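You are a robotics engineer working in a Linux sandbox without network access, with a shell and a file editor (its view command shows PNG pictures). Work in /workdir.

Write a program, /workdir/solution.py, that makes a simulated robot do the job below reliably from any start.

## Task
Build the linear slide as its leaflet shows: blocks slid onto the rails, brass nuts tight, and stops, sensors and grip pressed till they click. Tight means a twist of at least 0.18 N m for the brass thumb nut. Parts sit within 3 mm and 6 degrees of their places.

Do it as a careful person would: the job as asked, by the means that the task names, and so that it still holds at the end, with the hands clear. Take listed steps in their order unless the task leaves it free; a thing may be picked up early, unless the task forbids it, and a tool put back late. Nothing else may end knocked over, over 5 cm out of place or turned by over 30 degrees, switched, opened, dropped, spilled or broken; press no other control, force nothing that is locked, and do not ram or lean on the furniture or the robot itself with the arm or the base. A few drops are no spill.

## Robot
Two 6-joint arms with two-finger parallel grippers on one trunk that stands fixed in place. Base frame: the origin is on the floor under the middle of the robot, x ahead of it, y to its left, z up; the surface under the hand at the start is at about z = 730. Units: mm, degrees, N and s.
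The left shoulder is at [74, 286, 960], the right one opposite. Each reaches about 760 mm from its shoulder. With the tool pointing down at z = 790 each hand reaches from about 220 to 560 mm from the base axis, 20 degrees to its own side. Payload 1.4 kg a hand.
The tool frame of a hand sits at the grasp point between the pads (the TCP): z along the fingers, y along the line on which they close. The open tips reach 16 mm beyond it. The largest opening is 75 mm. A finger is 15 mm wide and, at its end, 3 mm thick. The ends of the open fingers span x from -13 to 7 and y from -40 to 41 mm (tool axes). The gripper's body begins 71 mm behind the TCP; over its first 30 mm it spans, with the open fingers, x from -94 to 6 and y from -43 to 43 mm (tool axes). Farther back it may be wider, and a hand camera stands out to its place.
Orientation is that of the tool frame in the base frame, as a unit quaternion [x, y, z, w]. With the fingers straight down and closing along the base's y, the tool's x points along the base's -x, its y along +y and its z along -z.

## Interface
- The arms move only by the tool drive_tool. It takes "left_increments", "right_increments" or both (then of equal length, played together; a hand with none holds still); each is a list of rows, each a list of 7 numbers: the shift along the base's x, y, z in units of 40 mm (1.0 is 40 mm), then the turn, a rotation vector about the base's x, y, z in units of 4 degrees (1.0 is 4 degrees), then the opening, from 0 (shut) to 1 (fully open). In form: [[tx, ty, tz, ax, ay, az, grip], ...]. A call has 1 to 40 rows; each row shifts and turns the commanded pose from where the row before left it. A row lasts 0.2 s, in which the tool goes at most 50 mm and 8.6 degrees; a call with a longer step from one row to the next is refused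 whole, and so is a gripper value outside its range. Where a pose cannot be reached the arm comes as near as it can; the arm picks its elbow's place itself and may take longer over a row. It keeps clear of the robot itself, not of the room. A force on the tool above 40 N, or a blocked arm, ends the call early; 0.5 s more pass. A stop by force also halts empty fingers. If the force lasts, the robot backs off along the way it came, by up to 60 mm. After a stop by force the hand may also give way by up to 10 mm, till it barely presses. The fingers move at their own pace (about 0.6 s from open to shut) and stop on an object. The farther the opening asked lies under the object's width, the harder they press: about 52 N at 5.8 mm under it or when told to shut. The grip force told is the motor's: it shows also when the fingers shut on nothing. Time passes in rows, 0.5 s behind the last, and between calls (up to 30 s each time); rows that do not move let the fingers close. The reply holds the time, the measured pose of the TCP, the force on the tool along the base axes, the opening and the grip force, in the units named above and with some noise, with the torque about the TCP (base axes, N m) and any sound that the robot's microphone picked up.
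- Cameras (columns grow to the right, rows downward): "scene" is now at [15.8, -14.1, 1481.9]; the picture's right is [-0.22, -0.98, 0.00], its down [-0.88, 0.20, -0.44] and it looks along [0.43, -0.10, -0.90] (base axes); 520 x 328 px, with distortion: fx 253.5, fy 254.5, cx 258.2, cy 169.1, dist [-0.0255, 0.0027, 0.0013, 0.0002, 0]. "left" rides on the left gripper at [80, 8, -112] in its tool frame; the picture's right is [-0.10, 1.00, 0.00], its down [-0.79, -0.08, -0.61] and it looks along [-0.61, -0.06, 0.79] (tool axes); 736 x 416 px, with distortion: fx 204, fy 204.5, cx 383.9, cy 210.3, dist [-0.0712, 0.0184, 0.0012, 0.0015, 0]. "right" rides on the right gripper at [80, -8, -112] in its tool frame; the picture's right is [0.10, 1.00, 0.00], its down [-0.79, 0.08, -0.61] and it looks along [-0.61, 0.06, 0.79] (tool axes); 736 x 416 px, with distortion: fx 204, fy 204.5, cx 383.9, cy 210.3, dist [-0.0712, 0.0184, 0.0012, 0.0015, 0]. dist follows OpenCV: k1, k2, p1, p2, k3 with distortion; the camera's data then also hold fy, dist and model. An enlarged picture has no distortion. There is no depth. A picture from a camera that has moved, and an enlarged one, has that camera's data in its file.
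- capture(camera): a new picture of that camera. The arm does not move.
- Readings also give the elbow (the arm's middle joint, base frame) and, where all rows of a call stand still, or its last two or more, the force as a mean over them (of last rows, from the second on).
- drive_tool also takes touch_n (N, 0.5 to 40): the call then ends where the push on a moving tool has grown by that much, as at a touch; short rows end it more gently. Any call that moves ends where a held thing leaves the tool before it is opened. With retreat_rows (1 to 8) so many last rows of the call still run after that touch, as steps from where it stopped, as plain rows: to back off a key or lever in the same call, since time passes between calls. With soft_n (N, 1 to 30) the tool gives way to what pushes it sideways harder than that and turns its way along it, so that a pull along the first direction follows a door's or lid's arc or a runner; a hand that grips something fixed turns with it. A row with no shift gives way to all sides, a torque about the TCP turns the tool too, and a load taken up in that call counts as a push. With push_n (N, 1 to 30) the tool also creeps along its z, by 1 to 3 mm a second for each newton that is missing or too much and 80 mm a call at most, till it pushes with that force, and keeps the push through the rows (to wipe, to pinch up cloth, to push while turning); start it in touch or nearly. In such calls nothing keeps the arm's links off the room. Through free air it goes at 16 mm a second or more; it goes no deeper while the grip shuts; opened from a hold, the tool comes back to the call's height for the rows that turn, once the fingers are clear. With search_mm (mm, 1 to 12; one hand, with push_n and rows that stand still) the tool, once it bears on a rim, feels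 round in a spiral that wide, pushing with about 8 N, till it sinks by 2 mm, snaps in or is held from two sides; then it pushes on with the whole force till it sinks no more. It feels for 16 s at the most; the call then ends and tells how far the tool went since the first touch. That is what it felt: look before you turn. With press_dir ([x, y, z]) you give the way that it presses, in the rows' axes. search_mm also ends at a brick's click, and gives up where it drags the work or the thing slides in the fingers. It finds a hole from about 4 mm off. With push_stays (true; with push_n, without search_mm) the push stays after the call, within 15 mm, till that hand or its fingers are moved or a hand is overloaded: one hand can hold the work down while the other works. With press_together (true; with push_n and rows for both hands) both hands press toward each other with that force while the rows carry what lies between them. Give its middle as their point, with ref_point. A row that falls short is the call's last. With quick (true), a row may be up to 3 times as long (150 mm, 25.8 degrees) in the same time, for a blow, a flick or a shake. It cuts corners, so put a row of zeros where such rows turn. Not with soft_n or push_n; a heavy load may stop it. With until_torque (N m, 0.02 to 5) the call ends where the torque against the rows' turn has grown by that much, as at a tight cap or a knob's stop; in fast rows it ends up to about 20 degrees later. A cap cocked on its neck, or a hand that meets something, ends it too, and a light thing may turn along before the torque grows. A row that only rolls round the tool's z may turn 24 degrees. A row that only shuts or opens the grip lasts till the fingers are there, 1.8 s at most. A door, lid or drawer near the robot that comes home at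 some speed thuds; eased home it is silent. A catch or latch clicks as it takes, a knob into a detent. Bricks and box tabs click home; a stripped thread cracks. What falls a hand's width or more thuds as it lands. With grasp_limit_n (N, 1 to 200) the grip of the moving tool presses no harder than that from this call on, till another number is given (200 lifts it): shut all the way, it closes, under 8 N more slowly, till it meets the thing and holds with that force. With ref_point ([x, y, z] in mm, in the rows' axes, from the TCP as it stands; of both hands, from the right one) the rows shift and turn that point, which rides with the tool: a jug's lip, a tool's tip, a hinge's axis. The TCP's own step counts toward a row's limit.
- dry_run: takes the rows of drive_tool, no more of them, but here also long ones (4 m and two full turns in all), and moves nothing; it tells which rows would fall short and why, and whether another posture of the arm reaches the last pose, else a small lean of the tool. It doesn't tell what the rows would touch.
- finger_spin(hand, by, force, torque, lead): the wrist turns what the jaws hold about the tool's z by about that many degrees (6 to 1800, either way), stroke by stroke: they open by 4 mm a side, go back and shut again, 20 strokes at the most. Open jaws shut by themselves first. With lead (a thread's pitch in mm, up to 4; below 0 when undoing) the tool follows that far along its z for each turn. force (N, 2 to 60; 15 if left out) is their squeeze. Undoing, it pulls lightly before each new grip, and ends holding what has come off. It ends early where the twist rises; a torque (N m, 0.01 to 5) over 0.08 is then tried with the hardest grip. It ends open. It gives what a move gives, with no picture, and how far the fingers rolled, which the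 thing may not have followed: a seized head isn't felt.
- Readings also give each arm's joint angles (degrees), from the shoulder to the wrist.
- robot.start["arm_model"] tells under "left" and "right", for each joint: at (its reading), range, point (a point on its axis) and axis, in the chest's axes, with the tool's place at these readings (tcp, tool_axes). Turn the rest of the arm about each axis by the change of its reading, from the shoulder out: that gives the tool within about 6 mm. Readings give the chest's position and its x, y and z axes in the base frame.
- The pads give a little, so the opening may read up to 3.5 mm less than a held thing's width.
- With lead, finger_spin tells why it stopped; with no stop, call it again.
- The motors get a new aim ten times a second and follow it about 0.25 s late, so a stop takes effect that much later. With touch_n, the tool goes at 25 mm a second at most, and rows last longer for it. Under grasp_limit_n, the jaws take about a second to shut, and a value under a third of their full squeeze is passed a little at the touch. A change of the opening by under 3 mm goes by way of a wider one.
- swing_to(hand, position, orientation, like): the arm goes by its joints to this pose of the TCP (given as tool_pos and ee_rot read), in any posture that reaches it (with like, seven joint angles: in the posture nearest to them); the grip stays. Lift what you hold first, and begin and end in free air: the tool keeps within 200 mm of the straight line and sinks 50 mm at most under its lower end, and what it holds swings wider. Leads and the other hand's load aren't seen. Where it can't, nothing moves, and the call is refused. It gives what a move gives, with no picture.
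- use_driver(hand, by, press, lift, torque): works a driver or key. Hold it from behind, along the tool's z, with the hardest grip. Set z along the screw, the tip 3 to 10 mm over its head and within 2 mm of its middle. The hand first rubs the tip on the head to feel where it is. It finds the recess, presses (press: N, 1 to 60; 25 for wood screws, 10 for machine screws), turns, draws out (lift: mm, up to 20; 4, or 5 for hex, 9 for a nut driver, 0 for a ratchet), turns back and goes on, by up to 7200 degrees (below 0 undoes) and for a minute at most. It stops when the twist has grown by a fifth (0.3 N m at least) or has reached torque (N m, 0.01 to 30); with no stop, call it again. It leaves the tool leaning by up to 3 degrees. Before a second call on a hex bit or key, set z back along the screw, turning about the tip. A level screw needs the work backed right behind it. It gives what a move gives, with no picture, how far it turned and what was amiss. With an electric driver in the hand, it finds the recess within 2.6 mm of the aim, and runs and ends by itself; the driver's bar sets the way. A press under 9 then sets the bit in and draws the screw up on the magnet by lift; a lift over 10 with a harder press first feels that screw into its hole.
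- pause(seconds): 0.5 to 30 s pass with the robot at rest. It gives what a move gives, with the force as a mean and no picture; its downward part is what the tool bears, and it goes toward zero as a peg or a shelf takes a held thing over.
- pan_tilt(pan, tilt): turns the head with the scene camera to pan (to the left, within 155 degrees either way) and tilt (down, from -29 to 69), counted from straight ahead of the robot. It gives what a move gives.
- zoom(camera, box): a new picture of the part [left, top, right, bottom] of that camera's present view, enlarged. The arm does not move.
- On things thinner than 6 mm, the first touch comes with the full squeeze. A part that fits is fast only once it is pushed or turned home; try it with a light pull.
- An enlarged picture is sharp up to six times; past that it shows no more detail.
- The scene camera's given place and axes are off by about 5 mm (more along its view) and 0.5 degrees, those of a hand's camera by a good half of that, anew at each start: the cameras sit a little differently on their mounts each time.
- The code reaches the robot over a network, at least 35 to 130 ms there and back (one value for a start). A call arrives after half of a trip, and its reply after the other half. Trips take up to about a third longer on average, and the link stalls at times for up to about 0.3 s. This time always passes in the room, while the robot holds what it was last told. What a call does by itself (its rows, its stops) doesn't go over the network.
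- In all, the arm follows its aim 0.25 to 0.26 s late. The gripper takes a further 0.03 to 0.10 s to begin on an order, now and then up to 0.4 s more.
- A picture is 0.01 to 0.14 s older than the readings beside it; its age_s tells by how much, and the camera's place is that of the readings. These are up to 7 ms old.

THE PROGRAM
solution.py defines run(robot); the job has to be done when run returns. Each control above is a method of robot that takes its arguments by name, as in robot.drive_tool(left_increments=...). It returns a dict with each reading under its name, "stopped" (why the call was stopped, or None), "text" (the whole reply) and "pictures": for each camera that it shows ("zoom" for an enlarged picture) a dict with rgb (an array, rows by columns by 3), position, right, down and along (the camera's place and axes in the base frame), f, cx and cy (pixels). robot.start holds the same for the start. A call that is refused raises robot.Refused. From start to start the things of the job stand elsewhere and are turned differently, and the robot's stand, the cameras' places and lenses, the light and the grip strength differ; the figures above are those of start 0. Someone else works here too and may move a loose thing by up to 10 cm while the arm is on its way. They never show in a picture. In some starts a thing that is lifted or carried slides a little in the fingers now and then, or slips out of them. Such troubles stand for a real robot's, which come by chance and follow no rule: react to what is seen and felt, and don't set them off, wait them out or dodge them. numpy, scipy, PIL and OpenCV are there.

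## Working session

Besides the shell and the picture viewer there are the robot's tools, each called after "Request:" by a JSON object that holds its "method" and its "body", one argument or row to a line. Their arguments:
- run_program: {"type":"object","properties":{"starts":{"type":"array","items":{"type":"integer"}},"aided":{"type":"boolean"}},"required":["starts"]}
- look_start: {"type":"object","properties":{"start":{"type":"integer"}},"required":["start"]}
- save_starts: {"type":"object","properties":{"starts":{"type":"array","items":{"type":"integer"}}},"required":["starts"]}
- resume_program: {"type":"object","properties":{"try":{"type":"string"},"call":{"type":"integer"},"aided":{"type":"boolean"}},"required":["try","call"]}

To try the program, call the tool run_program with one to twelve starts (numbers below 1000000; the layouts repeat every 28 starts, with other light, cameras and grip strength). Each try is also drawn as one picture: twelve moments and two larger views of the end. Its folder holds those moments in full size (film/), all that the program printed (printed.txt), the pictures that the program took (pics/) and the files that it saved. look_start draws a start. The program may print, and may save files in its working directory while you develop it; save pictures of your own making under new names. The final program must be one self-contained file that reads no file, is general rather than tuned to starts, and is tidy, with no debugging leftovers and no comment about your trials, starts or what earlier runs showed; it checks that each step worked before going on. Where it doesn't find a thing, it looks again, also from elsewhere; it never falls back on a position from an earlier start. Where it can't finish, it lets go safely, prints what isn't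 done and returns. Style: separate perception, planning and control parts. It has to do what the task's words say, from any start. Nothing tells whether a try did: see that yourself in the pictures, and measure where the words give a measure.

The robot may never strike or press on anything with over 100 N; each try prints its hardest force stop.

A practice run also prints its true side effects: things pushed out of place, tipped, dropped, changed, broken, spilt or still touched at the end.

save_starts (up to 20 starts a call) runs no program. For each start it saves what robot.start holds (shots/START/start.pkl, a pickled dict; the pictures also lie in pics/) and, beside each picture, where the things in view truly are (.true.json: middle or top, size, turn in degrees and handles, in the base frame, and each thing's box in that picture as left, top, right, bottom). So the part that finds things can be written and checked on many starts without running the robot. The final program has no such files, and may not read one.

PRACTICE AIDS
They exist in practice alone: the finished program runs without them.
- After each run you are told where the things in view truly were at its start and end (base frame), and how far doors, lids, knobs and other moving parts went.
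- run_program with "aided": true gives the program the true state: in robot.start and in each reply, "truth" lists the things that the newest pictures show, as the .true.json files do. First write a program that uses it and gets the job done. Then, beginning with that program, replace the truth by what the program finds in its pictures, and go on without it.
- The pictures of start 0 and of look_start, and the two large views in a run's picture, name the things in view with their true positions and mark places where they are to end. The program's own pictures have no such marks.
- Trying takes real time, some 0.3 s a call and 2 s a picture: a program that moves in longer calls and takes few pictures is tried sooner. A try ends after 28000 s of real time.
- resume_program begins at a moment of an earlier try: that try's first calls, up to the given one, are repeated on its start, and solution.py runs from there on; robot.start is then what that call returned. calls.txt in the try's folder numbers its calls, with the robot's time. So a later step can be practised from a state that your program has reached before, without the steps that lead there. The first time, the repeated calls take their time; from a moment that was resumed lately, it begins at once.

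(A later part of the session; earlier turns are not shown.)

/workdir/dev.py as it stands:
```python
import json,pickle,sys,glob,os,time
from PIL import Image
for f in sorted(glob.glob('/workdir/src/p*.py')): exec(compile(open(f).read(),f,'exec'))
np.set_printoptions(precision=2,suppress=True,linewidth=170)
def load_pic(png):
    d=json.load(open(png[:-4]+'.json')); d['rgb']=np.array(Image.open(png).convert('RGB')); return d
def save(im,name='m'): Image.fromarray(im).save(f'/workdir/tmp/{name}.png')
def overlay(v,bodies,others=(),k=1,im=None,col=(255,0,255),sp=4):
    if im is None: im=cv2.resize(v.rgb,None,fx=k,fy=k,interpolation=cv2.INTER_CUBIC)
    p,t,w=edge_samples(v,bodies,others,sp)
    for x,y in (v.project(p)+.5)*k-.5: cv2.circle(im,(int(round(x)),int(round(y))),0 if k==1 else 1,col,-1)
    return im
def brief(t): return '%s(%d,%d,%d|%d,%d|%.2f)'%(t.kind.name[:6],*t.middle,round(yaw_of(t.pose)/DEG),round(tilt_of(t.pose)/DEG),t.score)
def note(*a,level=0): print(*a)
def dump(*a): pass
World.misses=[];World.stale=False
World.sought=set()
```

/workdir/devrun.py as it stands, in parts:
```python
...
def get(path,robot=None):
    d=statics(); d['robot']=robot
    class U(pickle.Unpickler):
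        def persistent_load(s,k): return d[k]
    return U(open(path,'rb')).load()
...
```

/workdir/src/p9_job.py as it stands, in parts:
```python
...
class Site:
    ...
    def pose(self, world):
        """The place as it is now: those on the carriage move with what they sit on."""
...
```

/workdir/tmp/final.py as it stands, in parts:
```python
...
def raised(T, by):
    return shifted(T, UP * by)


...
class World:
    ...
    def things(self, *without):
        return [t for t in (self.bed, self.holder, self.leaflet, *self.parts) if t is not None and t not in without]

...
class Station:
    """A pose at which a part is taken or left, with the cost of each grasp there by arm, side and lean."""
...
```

```bash
cd /workdir && cat src/p7_plan.py
```

```text
# ---------------------------------------------------------------------------------------------------
# Planning
# ---------------------------------------------------------------------------------------------------

LEANS = np.arange(-180, 180, 5) * DEG
HEADINGS = np.arange(-180, 180, 15) * DEG
ROLLS = (0, -0.3, 0.3, -0.6, 0.6, -0.8, 0.8, -1, 1)
REGRASP_COST, RAKE_COST = 5.0, 9.5
# How far fingers that have opened over and under a part are drawn back before they rise.
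DRAW_OUT = 22.0


def lack(value, liked, least):
    """0 for a value that is at least as large as liked, rising to 1 at the least one allowed, and endless below."""
    return np.where(value < least, np.inf, np.clip((liked - value) / (liked - least), 0, 1) ** 2)


@functools.lru_cache(None)
def grasps_of(kind):
    """A kind's holds from all their sides, and for each the tool's poses in the part's frame at all leans."""
    sides = [(hold, heading * DEG) for hold in kind.holds
             for heading in (range(0, 180, 15) if hold.axis is None else
                             range(90 * (hold.axis == "x"), 360 if kind.folds else 180, 180))]
    tools = [[pose(hold.centre, tool_rotation(heading, lean, 90 * DEG * (hold.axis == "z"))) @ pose(-PINCH)
              for lean in LEANS] for hold, heading in sides]
    return [hold for hold, _ in sides], np.array(tools)


def alike(kind, at):
    """The poses in which a part looks as it does in the given one."""
    if kind.folds:
        spins = np.arange(kind.folds) * 2 * math.pi / kind.folds
    elif abs(at[2, 2]) > 0.97:
        spins = HEADINGS
    else:
        spins = math.atan2(at[2, 1], at[2, 0]) + np.array([0, math.pi])
    return np.array([at @ pose(R=rot_z(spin)) for spin in spins])


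def stroke_costs(costs, axis):
    """From the costs at all headings, those of clockwise strokes from there over 1, 2, 3 ... steps."""
    worst = np.maximum.accumulate([np.roll(costs, steps, axis) for steps in range(15)])
    return np.array([worst[steps] + 24 / steps - 2 for steps in range(1, 15)])


class Station:
    """A pose at which a part is taken or left, with the cost of each grasp there by arm, side and lean."""

    def __init__(self, planner, kind, at, role, *gone):
        self.role, self.poses = role, alike(kind, at)
        holds, self.grasps = grasps_of(kind)
        things = [*planner.world.things(*gone), Thing(kind, at)]
        things[-1].fitted = True
        costs = np.full((len(planner.arms), len(holds), len(self.poses), len(LEANS)), np.inf)
        for side, hold in enumerate(holds):
            tools = self.poses[:, None] @ self.grasps[side]
            steep, rolled = -tools[..., 2, 2], np.abs(tools[..., 2, 1])
            usable = (steep > 0.35) & (rolled > 0.7) if role == "edge" else (steep > 0.42) & (rolled < 0.3)
            usable &= role != "site" or not hold.rough
            opening = hold.width + (4 if role == "site" else 8)
            for a, arm in enumerate(planner.arms):
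                costs[a, side][usable] = planner.cost(arm, tools[usable], opening, things) + hold.cost / 2
        if role == "site" and kind is NUT:
            costs = stroke_costs(costs, 2).min(0)
        self.choice, self.taking = costs.argmin(2), costs.min(2)
        self.tips = np.arange(-4, 5) if role == "ground" and kind.size < 65 else np.zeros(1, int)
        tipped = np.array([np.roll(self.taking, -tip, -1) + 0.15 * tip ** 2 for tip in self.tips])
        self.tip, self.leaving = self.tips[tipped.argmin(0)], tipped.min(0)

    def left_at(self, index):
        """The pose in which a grasp leaves the part; on the ground it may be tipped a little."""
        a, side, lean = index
        level = (lean + self.tip[index]) % len(LEANS)
        return self.poses[self.choice[a, side, level]] @ self.grasps[side, level] @ inv(self.grasps[side, lean])


class Leg:
    """One carry of a part: to its site, to a hole of the holder, to the ground, or onto one of its edges."""

    def __init__(self, planner, part, start, end, onward):
        costs = start.taking + end.leaving + onward
        index = np.unravel_index(costs.argmin(), costs.shape)
        self.part, self.arm, self.cost, self.role = part, planner.arms[index[0]], costs[index], end.role
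        self.hold, self.grasp = grasps_of(part.kind)[0][index[1]], start.grasps[index[1:]]
        self.start, self.end, self.taking = start.poses[start.choice[index]], end.left_at(index), start.taking[index]


class Push:
    """A push of a part by a shift: the arm, and its pose and opening with the fingertips behind the part."""

    def __init__(self, part, shift, opening, arm, tool):
        self.part, self.shift, self.opening, self.arm, self.tool = part, shift, opening, arm, tool


class Planner:
    def __init__(self, world, arms):
        self.world, self.arms = world, arms
        self.mishaps = []

    def avoid(self, arm):
        """Makes plans shy of the pose in which an arm has just had trouble."""
        self.mishaps.append((arm, arm.pose))

    def effort(self, arm, tools):
        """How awkward poses are for an arm."""
        offsets, cost = arm.calibration.state[Calibration.OFFSET], 0
        for rise in (40, 0):
            q, spare = arm.kinematics.inverse(arm.calibration.unplaced(raised(tools, rise)))
            room = arm.kinematics.room(q - offsets) / DEG
            cost = np.maximum(cost, 4 * lack(spare, 35, 3) + 4 * lack(room, 20, 4))
        for at in (at for who, at in self.mishaps if who is arm):
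            off = np.sum((tools - at)[:, :2, 3] ** 2, 1) / 50 ** 2 + np.sum((tools - at)[:, :3, :3] ** 2, (1, 2)) / 0.25
            cost = cost + 3 * np.exp(-off)
        lever = tools[:, :2, :3] @ (PINCH - (-44, 0, -166))
        return cost + np.sum(lever ** 2, -1) / 90 ** 2 + (q[:, 4] / 1.3) ** 2 + (q[:, 5] / 3) ** 2

    def cost(self, arm, tools, opening, things):
        """How awkward and how cramped poses of a gripper are; endless where they cannot be had."""
        cost, balls = self.effort(arm, tools), gripper_balls(round(opening))
        cost += 2 * lack((apply_all(tools, balls[:, :3])[..., 2] - balls[:, 3]).min(1) - MAT_Z, 4, 1)
        for thing in things:
            near = np.flatnonzero(np.isfinite(cost))
            near = near[thing.gaps(tools[near], COARSE_BALLS) < opening / 2]
            if len(near):
                firm = thing.fitted or thing.kind in (BED, HOLDER)
                cost[near] += 3 * lack(thing.gaps(tools[near], balls), *((4, 0.3) if firm else (12, 1.5)))
        near = np.flatnonzero(np.isfinite(cost) & (TRUNK.gaps(tools, COARSE_BALLS) < opening / 2 + 40))
        if len(near):
            gaps = [arm.trunk_gaps(raised(tools[near], rise), opening) for rise in (0, 8)]
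            cost[near] += 7 * lack(np.minimum(*gaps), 28, 6) + 3 * lack(TRUNK.gaps(tools[near], SIGHT_BALLS), 20, 3)
        return cost

    def opening(self, arm, tool, width, part):
        """The opening that leaves most room both to a part of this width and to what is around it."""
        def room(gap):
            balls = gripper_balls(round(width + 2 * gap))
            narrow, wide = (arm.trunk_gaps(tool[None], width + 2 * each)[0] for each in (4, gap))
            return gap / 50 + min(gap, max(wide - 16, 9 - 2 * (narrow - wide)),
                                  *(thing.gaps(tool[None], balls)[0] for thing in things))

        low = apply(tool, TIP)[2] - 1
        things = [thing for thing in self.world.things(part) if thing.top > low and thing.kind is not BED]
        return min(width + 2 * max((2, 3, 4, 6, 9), key=room), FULL_OPENING)

    def free_spots(self, kind):
        """Places on the mat with room around them, spread out, and those that both arms reach well first."""
        world, spots = self.world, []
        grid = np.array([(x, y, MAT_Z + 8) for x in range(260, 600, 20) for y in range(-400, 401, 20)], float)
        room = np.min([thing.distance(grid) for thing in world.things()] + [[world.on_mat(p) + 15 for p in grid]], 0)
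        room -= 70 if kind is TABLE else min(kind.size / 2, 25)
        far = np.hypot(grid[:, 0] - 300, grid[:, 1] * 0.7) / 8 - np.minimum(room, 50)
        for i in np.argsort(far):
            if room[i] > 15 and all(norm(grid[i] - spot) > 110 for spot in spots):
                spots.append(grid[i])
        return spots[:5]

    def stopovers(self, kind):
        """Stations at which a part can be left in order to take it anew."""
        world, stations = self.world, []
        rests = kind.rests[:3]
        if kind is STOP:
            rests = rests[1:]
            for x in HOLDER_HOLES if world.holder is not None else ():
                at = world.holder.pose @ pose((x, 0, HOLDER_TOP - PIN_LENGTH))
                if all(part.distance(apply(at, kind.middle)) > 20 for part in world.loose()):
                    stations.append(Station(self, kind, at, "holder"))
        if kind is not STOP and all(tilt_of(part.pose) < 0.5 for part in world.loose(kind)):
            rests = rests[:1]
        for spot, rest in itertools.product(self.free_spots(kind), rests):
            for yaw in kind.yaws(rest, 30):
                at = flat_pose(spot[0], spot[1], MAT_Z, yaw) @ rest
                if all(thing.gaps(at[None], kind.balls)[0] > 10 for thing in world.things()):
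                    stations.append(Station(self, kind, at, "ground"))
        return stations

    def rightings(self, rail):
        """Stations from which a rail that has rolled over falls a quarter turn back, with the costs of getting away.

        The rail is set across the bed's rim, so that the finger under it has room to open.
        """
        bed, others, roll = self.world.bed, self.world.things(rail), 66 * DEG
        edge = raised(RAIL.resting(rot_x(round(tilt_of(rail.pose) / (90 * DEG)) * 90 * DEG - roll)), 1)
        rim = [(x, y) for x in np.linspace(-143, 143, 13) for y in np.linspace(-63, 63, 7)
               if abs(x) > 140 or abs(y) > 60]
        places = np.array([bed.pose @ flat_pose(*spot, BED_TOP, yaw) for spot in rim for yaw in HEADINGS])
        for thing in others:
            places = places[thing.gaps(raised(places @ edge, 6), RAIL.balls) > 6]
        grasps = [pose((a * 40, 0, 12), tool_rotation(heading, 5 * DEG, -roll * math.cos(heading))) @ pose(-PINCH)
                  for heading in (0, math.pi) for a in SIGNS]
        costs = [self.cost(arm, places @ grasp, 22, others) for arm in self.arms for grasp in grasps]
        return {Station(self, RAIL, place @ edge, "edge", rail):
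                Station(self, RAIL, shifted(place @ edge, place[:3, 1] * DRAW_OUT), "edge", rail).leaving / 4
                for place in places[np.unique(np.argsort(costs)[:, :3])]}

    def next_leg(self, parts, site=None):
        """The first carry of the cheapest way to bring one of the parts to a pose, or else aside; or None."""
        kind = parts[0].kind
        starts = [(part, Station(self, kind, part.pose, "start", part)) for part in parts]
        if site is None:
            ends = dict.fromkeys(self.stopovers(kind), 0.0)
        else:
            ends = {Station(self, kind, site, "site", parts[0] if len(parts) == 1 else None): 0.0}
        for part in parts:
            if kind is RAIL and tilt_of(part.pose) > 50 * DEG:
                ends.update(self.rightings(part))

        def cheapest():
            legs = (Leg(self, part, start, end, onward) for part, start in starts for end, onward in ends.items())
            return min((leg for leg in legs if np.isfinite(leg.cost)), key=lambda leg: leg.cost, default=None)

        direct = cheapest()
        if site is None or (direct is not None and direct.cost < REGRASP_COST + 2):
            return direct
        stopovers = self.stopovers(kind)
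        for _ in range(3):
            onward = np.min([end.leaving + cost for end, cost in ends.items()], 0)
            ends.update({station: (station.taking + onward).min() + REGRASP_COST for station in stopovers})
        return cheapest()

    def resting_place(self, arm):
        """A pose on the free mat in which an arm can leave what it holds, or else the one that it was taken from."""
        part, others = arm.held, self.world.things(arm.held)
        poses = np.array([flat_pose(spot[0], spot[1], 0, heading) @ pose(R=part.pose[:3, :3])
                          for spot in self.free_spots(part.kind) for heading in HEADINGS] + [arm.taken_from])
        poses[:, 2, 3] += MAT_Z - apply_all(poses, part.shape.corners)[..., 2].min(1)
        cost = self.cost(arm, poses @ inv(arm.in_hand), arm.width + 8, others)
        cost += lack(np.min([thing.gaps(poses, part.kind.balls) for thing in others], 0), 20, 2)
        return poses[cost.argmin() if np.isfinite(cost.min()) else -1]

    def best_pose(self, tools, opening, things, extra=0.0, limit=np.inf):
        """The cheapest arm and pose, or None. An extra cost may be given for each arm and pose."""
        costs = np.array([self.cost(arm, tools, opening, things) for arm in self.arms]) + extra
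        a, i = np.unravel_index(costs.argmin(), costs.shape)
        return (self.arms[a], tools[i]) if costs[a, i] < limit else None

    def pusher(self, part, shift, opening, depths):
        """The best push with the fingertips at one of the depths below the part's top, or None."""
        way, body = unit(shift), Thing(part.kind, part.pose)
        body.fitted = not part.tottery
        along, others = math.atan2(way[1], way[0]), self.world.things(part)
        yielding = set(self.in_the_way(part, shift)) & set(self.world.loose())
        staying = [thing for thing in others if thing not in yielding]
        spots = [(back, depth) for back in (6, 9, 13, 18, 24) for depth in depths]
        ways = [(0, (0,), 6), (0, ROLLS, np.inf)]
        if part.kind in (RAIL, BAR):
            ways += [(math.copysign(share * part.kind.size, part.pose[0, 0]), ROLLS, np.inf) for share in (0.25, 0.42)]
        for aside, rolls, limit in ways:
            rear = np.r_[part.middle[:2], part.shoulder] + part.pose[:3, 0] * aside
            while body.distance(rear - 2 * UP) < 0:
                rear = rear - way / 2
            tips = np.array([pose(rear - way * back - UP * depth) for back, depth in spots])
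            turns = np.array(list(itertools.product(HEADINGS, LEANS[29:49:2], rolls)))
            grasps = np.array([pose(R=tool_rotation(along + heading, lean, roll)) for heading, lean, roll in turns])
            tools = (tips[:, None] @ grasps @ pose(-TIP)).reshape(-1, 4, 4)
            askew = (np.abs(np.sin(turns[:, 0])) + np.abs(turns[:, 2])) * opening / 8 + 4 * np.abs(turns[:, 2])
            extra = (np.dot(spots, (1, -3))[:, None] / 8 + askew + np.abs(np.sin(2 * turns[:, 0])) / 2).ravel()
            ends = np.array([self.cost(arm, shifted(tools, shift), opening, staying) for arm in self.arms])
            steep = 3 * lack(-tools[:, 2, 2], 0.72, 0.6)
            best = self.best_pose(tools, opening, [*others, body], ends + extra + steep, limit)
            if best:
                return Push(part, shift, opening, *best)
        return None

    def in_the_way(self, part, shift):
        """The things that a part meets when it is pushed by a shift."""
        poses = np.array([shifted(raised(part.pose, 2), shift * share) for share in np.linspace(0, 1, 12)])
        gaps = {thing: thing.gaps(poses, part.kind.balls) for thing in self.world.things(part)}
        return [thing for thing, gap in gaps.items() if gap.min() < np.clip(gap[0], -4, 4) - 2]

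    def rake(self, part):
        """A push that brings a part that is hard to take, or to make out, to a better place, or None."""
        world, kind, options = self.world, part.kind, []
        headings, lengths = (HEADINGS[::6], (35, 55, 100, 150)) if kind.size > 100 else (HEADINGS[::2], (30, 55))
        for heading, length in itertools.product(headings, lengths):
            shift = rot_z(yaw_of(part.pose) + heading)[:, 0] * length
            met = self.in_the_way(part, shift)
            roomy = world.on_mat(part.middle + shift) > 0 and shift[0] > min(230 - part.middle[0], -3)
            if roomy and all(thing in world.loose() for thing in met):
                taking = Station(self, kind, shifted(part.pose, shift + 2 * UP), "start", part, *met).taking.min()
                options.append((taking + length / 60 + sum(8 if thing.kind is STOP else 4 for thing in met), shift))
        limit = np.inf if world.doubts(part) > 1 else Station(self, kind, part.pose, "start", part).taking.min() - 2
        shifts = (shift for cost, shift in sorted(options, key=lambda option: option[0]) if cost < limit)
        return next(filter(None, (self.pusher(part, shift, 9, (4, 7, 10)) for shift in shifts)), None)

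    def way_out(self, part):
        """The shift along the ground after which a part can be lifted without taking a neighbour with it."""
        def room(shift):
            way = [shift / 2, *(shift + UP * height for height in range(0, 44, 4))]
            poses = np.array([shifted(part.pose, by) for by in way])
            gaps = [thing.gaps(poses, part.kind.balls).min() for thing in self.world.things(part)]
            return min(4, *gaps) - norm(shift) / 8

        return max([np.zeros(3), *circle(14, 0, count=8)], key=room)

    def toucher(self, point, without, opening=0, headings=HEADINGS, leans=LEANS[30:48]):
        """An arm and a pose that bring the fingertips to a point."""
        tools = np.array([pose(point, tool_rotation(heading, lean)) @ pose(-TIP)
                          for heading in headings for lean in leans])
        return self.best_pose(tools, opening, self.world.things(without))

    def wrench(self, table):
        """An arm and a pose in which each of the open fingers stands between the two nuts of one rail."""
        headings = yaw_of(self.world.bed.pose) + np.array([0, math.pi])
        return self.toucher(apply(table.pose, (0, 0, TABLE_TOP + 6)), None, FULL_OPENING, headings, LEANS[38:44])

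    def stroke(self, nut, arm=None):
        """An arm, a pose and an angle for turning a nut clockwise; from where it stands if an arm is given."""
        hold, options = NUT.holds[0], []
        centre, things = apply(nut.pose, hold.centre), self.world.things(nut)
        tools = [pose(centre, tool_rotation(0, lean)) @ pose(-PINCH) for lean in LEANS[37:48]]
        for turner, tool in itertools.product(self.arms, tools) if arm is None else [(arm, arm.pose)]:
            around = np.array([turned(tool, UP * spin, centre) for spin in HEADINGS + math.pi])
            costs = self.cost(turner, around, hold.width + 8, things)
            costs = stroke_costs(costs, 0) if arm is None else stroke_costs(np.r_[0, costs[1:]], 0)[:, :1]
            steps, first = np.unravel_index(costs.argmin(), costs.shape)
            options.append((costs.min(), turner, around[first], (steps + 1) * 15 * DEG))
        cost, *best = min(options, key=lambda option: option[0])
        return best if np.isfinite(cost) else None

    def route(self, arm, goal, opening):
        """A joint path that goes up, over everything and down to a goal."""
        world, calibration = self.world, arm.calibration
        opening = max(opening, arm.width)
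        balls = gripper_balls(round(opening))
        tottery = world.loose(STOP) if arm.held is not None else []
        if arm.held is not None:
            load = arm.held.kind.balls
            balls = np.vstack([balls, np.c_[apply(arm.in_hand, load[:, :3]), load[:, 3]]])

        def lifted(T, height):
            lowest = (apply(T, balls[:, :3])[:, 2] - balls[:, 3]).min()
            return arm.skirting(raised(T, max(MAT_Z + height - lowest, 0)))

        best = (np.inf, None)
        for height, bow in itertools.product((30, 45, 60, 80, 100, 130, 180), (0, 70, -60, 140)):
            cost = height / 40 + abs(bow) / 40
            if cost >= best[0]:
                continue
            first, last = (calibration.joints(lifted(T, height)) for T in (arm.pose, goal))
            shares = np.linspace(0, 1, int(np.abs((last - first) / (1, 1, 1, 2, 2, 3)).max() / (2 * DEG)) + 3)
            tools = [calibration.pose(first + share * (last - first)) for share in shares]
            inward = [unit((arm.kinematics.base - T[:3, 3]) * (1, 1, 0)) * bow for T in tools]
            tools = np.array([lifted(shifted(T, by * math.sin(share * math.pi)), height)
                              for T, by, share in zip(tools, inward, shares)])
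            gaps = [thing.gaps(tools, balls).min() - 22 * (thing in tottery)
                    for thing in (TRUNK, *world.things(arm.held))]
            gaps.append(arm.trunk_gaps(tools, opening).min() + 4)
            gaps.append(3 * arm.kinematics.room(calibration.rough_joints(tools)).min() / DEG + 9)
            cost += np.sum(np.clip(18 - np.array(gaps), 0, None) ** 2) / 30
            if cost < best[0]:
                best = (cost, tools)
        tools = best[1]
        note("route", "%.1f" % best[0], "z %.0f" % tools[:, 2, 3].max(), level=int(best[0] < 6))  # dev
        return arm.line(tools[0]) + [calibration.joints(T) for T in tools[1:]] + arm.line(goal, tools[-1])
```

```bash
cd /workdir && cat > tmp/b.py <<'E'
from dev import *
import devrun
job=devrun.get('runs/048_start90/v/state0720.pkl'); w=job.world; pl=job.hands.planner
for t in w.things():
    if t.kind is NUT: print(t.pose[:3,3], t.fitted)
site=[s for s in job.sites if s.kind is YELLOW][0]; at=site.pose(w)
print(Station(pl,YELLOW,at,'site',None).leaving.min())
for t in w.things():
    if t.kind is NUT: t.pose=raised(t.pose,-5.6)
print(Station(pl,YELLOW,at,'site',None).leaving.min())
E
./P tmp/b.py; cat src/p9_job.py
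```

```text
[524.33 105.16 781.6 ] True
[523.78  48.77 781.6 ] True
[596.39 103.9  781.6 ] True
[595.62  47.5  781.6 ] True
inf
6.424349581601213


# ---------------------------------------------------------------------------------------------------
# The job
# ---------------------------------------------------------------------------------------------------

CLICKING = (STOP, GRIP, BLUE, YELLOW)


class Site:
    """The place of a part in the bed's frame, and how far the part is lowered onto what holds it there."""

    def __init__(self, kind, x, y, z, depth):
        self.kind, self.place, self.depth = kind, np.array([x, y, z]), depth
        self.empty()

    def empty(self):
        self.part, self.filled, self.clicked, self.tight = None, False, False, False

    def pose(self, world):
        """The place as it is now: those on the carriage move with what they sit on."""
        at = world.bed.pose @ pose(self.place)
        under = world.fitted({TABLE: BLOCK, NUT: BLOCK, GRIP: TABLE}.get(self.kind, BED))
        if self.kind is NUT:
            under = [min(under, key=lambda block: apart(block.pose, at))]
        if under:
            at[:2, 3] = np.mean([part.middle[:2] for part in under], 0)
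        return at

    def in_line(self, world, block, reach):
        """Whether a block stands, within a reach of the bed's middle, so that it can be pushed to this site."""
        at = inv(world.bed.pose) @ block.pose
        yaw, outward = wrap(yaw_of(at), math.pi), math.copysign(1, self.place[0])
        x, aside = at[0, 3] * outward, abs(at[1, 3] - outward * 28 * yaw - self.place[1])
        return -10 < x < reach and aside < (4.5 if x < NOSE_X else 2.2) and max(abs(yaw), tilt_of(at)) < 6 * DEG


class Step:
    def __init__(self, name, *sites):
        self.name, self.sites, self.kind, self.done = name, sites, sites[0].kind, False

    def give_up(self, part):
        for site in self.sites:
            if site.part is part:
                site.empty()
                self.done = False


def leaflet():
    """The steps of the leaflet in their order."""
    table, stop = BED_TOP + RIDE + BLOCK_HEIGHT, BED_TOP + RAIL_HEIGHT - PIN_LENGTH
    return [Step("rails", *(Site(RAIL, 0, b * RAIL_Y, BED_TOP, 11) for b in SIGNS)),
            Step("blocks", *(Site(BLOCK, a * BLOCK_X, b * RAIL_Y, BED_TOP + RIDE, 0) for a, b in CORNERS)),
            Step("stops", *(Site(STOP, a * STOP_X, b * RAIL_Y, stop, PIN_LENGTH) for a, b in CORNERS)),
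            Step("table", Site(TABLE, 0, 0, table, 20)),
            Step("nuts", *(Site(NUT, a * BLOCK_X, b * RAIL_Y, table + 13.6, 6.4) for a, b in CORNERS)),
            Step("grip", Site(GRIP, 0, 0, table + 23.5, 12.5)),
            Step("sensors", Site(BLUE, -50, 73, BED_TOP, 8), Site(YELLOW, 50, 73, BED_TOP, 8)),
            Step("scale bar", Site(BAR, 0, -73, BED_TOP, 11))]


class Job:
    def __init__(self, robot):
        self.robot, self.world, self.ears = robot, World(), Ears()
        self.eyes = Eyes(robot, self.world, self.ears)
        self.hands = Hands(robot, self.world, self.eyes, self.ears)
        self.steps = leaflet()
        self.sites = [site for step in self.steps for site in step.sites]

    def take_stock(self):
        """Finds the bed and the parts, and lets each hand take its bearings."""
        world, eyes, hands = self.world, self.eyes, self.hands
        for arm in hands.arms:
            hands.park(arm)
        unsure = [arm for arm in hands.arms if not eyes.find_fingers(arm)]
        for pan, tilt in ((0, 58), (0, 48), (20, 58), (-20, 58)):
            if world.bed is None:
                eyes.survey(pan, tilt)
        required(world.bed, "find the bed")
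        for arm in hands.arms:
            for x, y, z, lean in ((280, 230, 900, -15), (330, 150, 920, 0), (380, 200, 880, 15)):
                hands.travel(arm, pose((x, y * arm.side, z), tool_rotation(0, lean * DEG)))
                if arm in unsure and eyes.find_fingers(arm):
                    unsure.remove(arm)
                if eyes.orient(arm):
                    break
            else:
                raise Trouble(f"the {arm.hand} hand's camera does not find the work")
            eyes.search(arm, eyes.look(arm))
        return True

    def look_around(self):
        for arm in self.hands.arms:
            self.hands.park(arm)
        self.eyes.survey()

    def look_for(self, kind):
        """Looks for missing parts of a kind on the mat and beside it: from the head, and then from both hands."""
        world, hands = self.world, self.hands
        world.sought.add(kind)
        self.look_around()
        outlooks = ((280, 230, -15), (280, 40, -15), (420, 330, 20), (400, 60, 10), (260, 480, -10))
        for (x, y, lean), arm in itertools.product(outlooks, hands.arms):
            if world.missing(kind):
                hands.travel(arm, pose((x, y * arm.side, 890), tool_rotation(0, lean * DEG)), FULL_OPENING)
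                self.eyes.search(arm, self.eyes.look(arm))
        if not world.loose(kind):
            world.misses.clear()

    def look_again(self, part):
        """Forgets a part that is not where it should be, and looks for it."""
        arm = self.hands.working
        self.world.parts.remove(part)
        self.eyes.search(arm, self.eyes.look(arm, np.r_[part.middle[:2], MAT_Z + 10], 260))
        if self.world.missing(part.kind):
            self.look_for(part.kind)

    def examine(self, parts):
        """Takes a close look at those of the parts that were only poorly made out."""
        for part in parts:
            if part.score < 0.85 and TRUNK.distance(part.middle + 80 * UP) > 60:
                if not self.eyes.spot(self.hands.hover(part.middle + 60 * UP), part):
                    raise Lost(part, "is not where it was seen")

    def bring(self, site):
        """Carries a part to its site, or on a leg of its way there."""
        world, hands, eyes = self.world, self.hands, self.eyes
        if not world.loose(site.kind):
            self.look_for(site.kind)
        parts = required(world.loose(site.kind), f"find a {site.kind.name}")
        parts = [part for part in parts if world.bed.covers(part.middle)] or parts
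        goal = site.pose(world)
        if site.kind is BLOCK:
            site.part = next((part for part in parts if site.in_line(world, part, NOSE_X)), None)
            if site.part is not None:
                return
            goal = world.bed.pose @ pose((math.copysign(ENTRY_X, site.place[0]), site.place[1], BED_TOP))
        leg = hands.planner.next_leg(parts, goal)
        rakeable = [part for part in parts if leg is None or not part.tottery]
        if (leg is None or leg.taking > RAKE_COST) and self.free_up(rakeable):
            return
        if leg is None:
            self.examine(parts)
            if self.make_room(goal[:3, 3]):
                return
            self.look_for(site.kind)
            raise Trouble(f"found no way to bring the {site.kind.name} to its place")
        if world.doubts(leg.part) > 1 and leg.part in rakeable and self.free_up([leg.part]):
            return
        arm, part, turn = leg.arm, leg.part, inv(goal) @ leg.end
        note("LEG", brief(part), arm.hand, leg.role, "cost %.1f" % leg.cost, "hold", leg.hold.centre, leg.hold.axis, "head %.0f %.0f lean %.0f %.0f" % (*[heading_of(T @ leg.grasp) / DEG for T in (leg.start, leg.end)], *[-math.asin((T @ leg.grasp)[2, 0]) / DEG for T in (leg.start, leg.end)]), leg.end[:3, 3])  # dev
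        hands.pick(leg)
        if leg.role != "site":
            hands.stop_over(leg)
            return
        if site.kind is BLOCK:
            hands.set_down(arm, leg.end, fine=True)
        else:
            bearings = eyes.see_runners if site.kind in (TABLE, NUT) else eyes.see_slide
            hands.insert(arm, lambda: site.pose(world) @ turn, site.depth, bearings)
            if site.kind in CLICKING:
                hands.click(arm)
            hands.let_go(arm)
            part.pose, site.clicked = site.pose(world), site.kind in CLICKING and self.ears.clicked
        site.part = part

    def make_room(self, place, *but):
        """Puts aside the loose part that is closest to a place; tells whether there was one that it could move."""
        near = [part for part in self.world.loose() if part not in but and part.distance(place) < 50]
        self.examine(near)
        for part in sorted(near, key=lambda part: part.distance(place)):
            leg = self.hands.planner.next_leg([part])
            note("LEG aside", brief(part), leg and (leg.arm.hand, leg.role, leg.cost, leg.end[:3, 3]))  # dev
            if leg is not None:
                self.hands.pick(leg)
                self.hands.stop_over(leg)
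                return True
        return self.free_up(near)

    def free_up(self, parts):
        """Rakes one of the parts, all of which are hard to take where they lie; tells whether it could."""
        world, hands = self.world, self.hands
        for part in sorted(parts, key=lambda part: -part.middle[0]):
            push = hands.planner.rake(part)
            note("RAKE", brief(part), push and push.shift)  # dev
            if push is not None:
                before, world.stale = part.pose, bool(hands.planner.in_the_way(part, push.shift))
                hands.push(push, lambda arm: self.eyes.spot(arm, part) or world.doubts(part) > 1)
                return required(apart(part.pose, before) > 6, f"rake the {part.kind.name} free")
        return False

    def slide_on(self, site):
        """Pushes a block along its rail, from the rail's end, to its place."""
        world, eyes, block = self.world, self.eyes, site.part

        def see(arm):
            view = eyes.look(arm, block.middle, 150)
            eyes.see_runners(arm, view)
            ride = np.interp(abs(world.along(block)), (NOSE_X - 35, NOSE_X + 3), (RIDE, 0))
            block.pose = raised(block.pose, MAT_Z + BED_TOP + ride - block.pose[2, 3])
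            seen = eyes.measure(arm, view, block, slack((6, 2, 0.2), (0.5, 1, 4), world.bed.pose))
            block.pose = block.pose if seen is None else seen
            note(" block", (inv(world.bed.pose) @ block.pose)[:3, 3], wrap(yaw_of(inv(world.bed.pose) @ block.pose), math.pi) / DEG)  # dev
            return seen is not None and site.in_line(world, block, ENTRY_X + 15)

        for _ in range(5):
            x = world.along(block)
            entering = abs(x) > ENTRY_X - 28
            goal = math.copysign(ENTRY_X - 44, x) if entering else site.place[0]
            if abs(goal - x) > 0.6:
                shift = world.bed.pose[:3, 0] * (goal - x)
                push = self.hands.planner.pusher(block, shift, 0, [11 if entering else 5.5])
                if push is None:
                    required(self.make_room(block.middle - 50 * unit(shift), block), "push the block")
                    continue
                self.hands.push(push, see, fine=not entering)
            if abs(site.place[0] - world.along(block)) < 15:
                block.pose = world.bed.pose @ pose((world.along(block), *site.place[1:]))
                return
            if abs(world.along(block)) > NOSE_X:
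                break
        raise Lost(block, "does not run onto its rail")

    def check_seat(self, site):
        """Looks whether a part is down in its place, and presses it home if it is not or has not clicked."""
        part = site.part
        # A catch that was not heard passes only after two presses, and only if it lies quite flush.
        limits = (-math.inf, -math.inf, 0.6) if site.kind in CLICKING else (1.5, 2.0, 2.6)
        for limit in limits:
            height = self.eyes.height_of(self.hands.working, part)
            if height is None and site.clicked:
                return
            if height is None:
                raise Lost(part, "is not in its place")
            if height < (2.5 if site.clicked else limit):
                return
            if limit < limits[-1]:
                site.clicked |= self.hands.press_home(part, height)
        raise Lost(part, "does not go home")

    def fasten(self, site):
        """Does what a part needs once it has been brought to its site, and checks that it sits there."""
        part = site.part
        if part.kind is BLOCK:
            self.slide_on(site)
        elif part.kind is NUT:
            part.fitted = True
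            self.hands.run_down(part)
        else:
            self.check_seat(site)
        site.filled = part.fitted = True

    def fit(self, site):
        if site.part is None:
            dump("state", self)  # dev
            note("SITE", site.kind.name, site.place)  # dev
            self.bring(site)
        if site.part is not None:
            self.fasten(site)

    def line_up(self):
        """Pushes on those blocks that stand short of their places, or were pushed back by their neighbours."""
        sites = [site for site in self.sites if site.kind is BLOCK]
        self.hands.inspect_blocks()
        for attempt in range(8):
            site = max(sites, key=lambda site: abs(self.world.along(site.part)))
            if abs(self.world.along(site.part)) < BLOCK_X + 0.8 + attempt / 15:
                break
            self.slide_on(site)

    def tighten(self, sites):
        """Tightens the nuts with the carriage square. If it is clamped askew, they are slackened for another go."""
        hands = self.hands
        for goes_left in (2, 1, 0):
            if not any(site.tight for site in sites):
                hands.square_carriage()
            for site in sites:
                if not site.tight:
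                    hands.tighten(site.part)
                    site.tight = True
            if not goes_left or abs(skew_of(self.eyes.nuts_off(hands.working))) < 1.8 * DEG:
                break
            for site in sites:
                site.tight = False
                hands.slacken(site.part)
        hands.centre_carriage(1.6)

    def secure(self):
        """Presses the parts that have clicked home again, if one of them was heard to pop loose."""
        sites = [site for site in self.sites if site.clicked]
        for site in reversed(sites):
            if self.ears.clicks < len(sites):
                self.hands.press_home(site.part, 0)
                if self.eyes.height_of(self.hands.working, site.part) is None:
                    raise Lost(site.part, "has come off")
        self.ears.clicks = len(sites)

    def advance(self, step):
        """Does the next thing that a step of the leaflet needs; tells whether the step is done."""
        sites = sorted(step.sites, key=lambda site: -apply(self.world.bed.pose, site.place) @ (1, 0.01, 0))
        empty = [site for site in sites if not site.filled]
        if empty:
            if step.kind is TABLE and empty[0].part is None:
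                self.line_up()
            self.fit(empty[0])
            return False
        dump("state", self)  # dev
        if step.kind is BLOCK:
            self.line_up()
        elif step.kind is NUT:
            self.tighten(sites)
        elif step.kind in (GRIP, BAR):
            self.hands.centre_carriage(2.5)
        self.secure()
        step.done = True
        return True

    def persist(self, action, patience):
        """Repeats an action until it tells that it is done, and picks up again after so many troubles."""
        lost, troubles, upset = [], 0, False
        self.hands.planner.mishaps.clear()
        for _ in range(4 * patience):
            try:
                if upset:
                    self.hands.stand_clear()
                    upset = False
                while lost:
                    self.look_again(lost.pop())
                if self.world.stale:
                    self.look_around()
                if action():
                    return
            except Trouble as trouble:
                note("TROUBLE", trouble)  # dev
                troubles, upset = troubles + 1, True
                self.world.stale |= isinstance(trouble, Stopped)
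                if troubles > patience:
                    raise
                if troubles > 1 or not isinstance(trouble, Lost):
                    self.hands.planner.avoid(self.hands.working)
                if isinstance(trouble, Lost) and trouble.part not in lost:
                    lost.append(trouble.part)
                    for step in self.steps:
                        step.give_up(trouble.part)
        raise Trouble("made no headway")

    def build(self):
        if self.world.bed is None:  # dev
            pass  # dev
        else: self.take_stock = lambda: self.__dict__.pop("take_stock")  # dev
        self.persist(self.take_stock, 3)
        # The second round makes up for parts that have come off again.
        for step in self.steps * 2:
            if not step.done:
                self.persist(functools.partial(self.advance, step), 12 + 2 * len(step.sites))

    def withdraw(self):
        self.hands.stand_clear()
        for arm in self.hands.arms:
            self.hands.park(arm)

    def run(self):
        for action in (self.build, self.withdraw):
            try:
                action()
            except (Trouble, self.robot.Refused) as trouble:
                print("Stopped:", trouble)
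        undone = [step.name for step in self.steps if not step.done]
        print("Not done: " + ", ".join(undone) if undone else "The slide is built.")


def run(robot):
    Job(robot).run()
```

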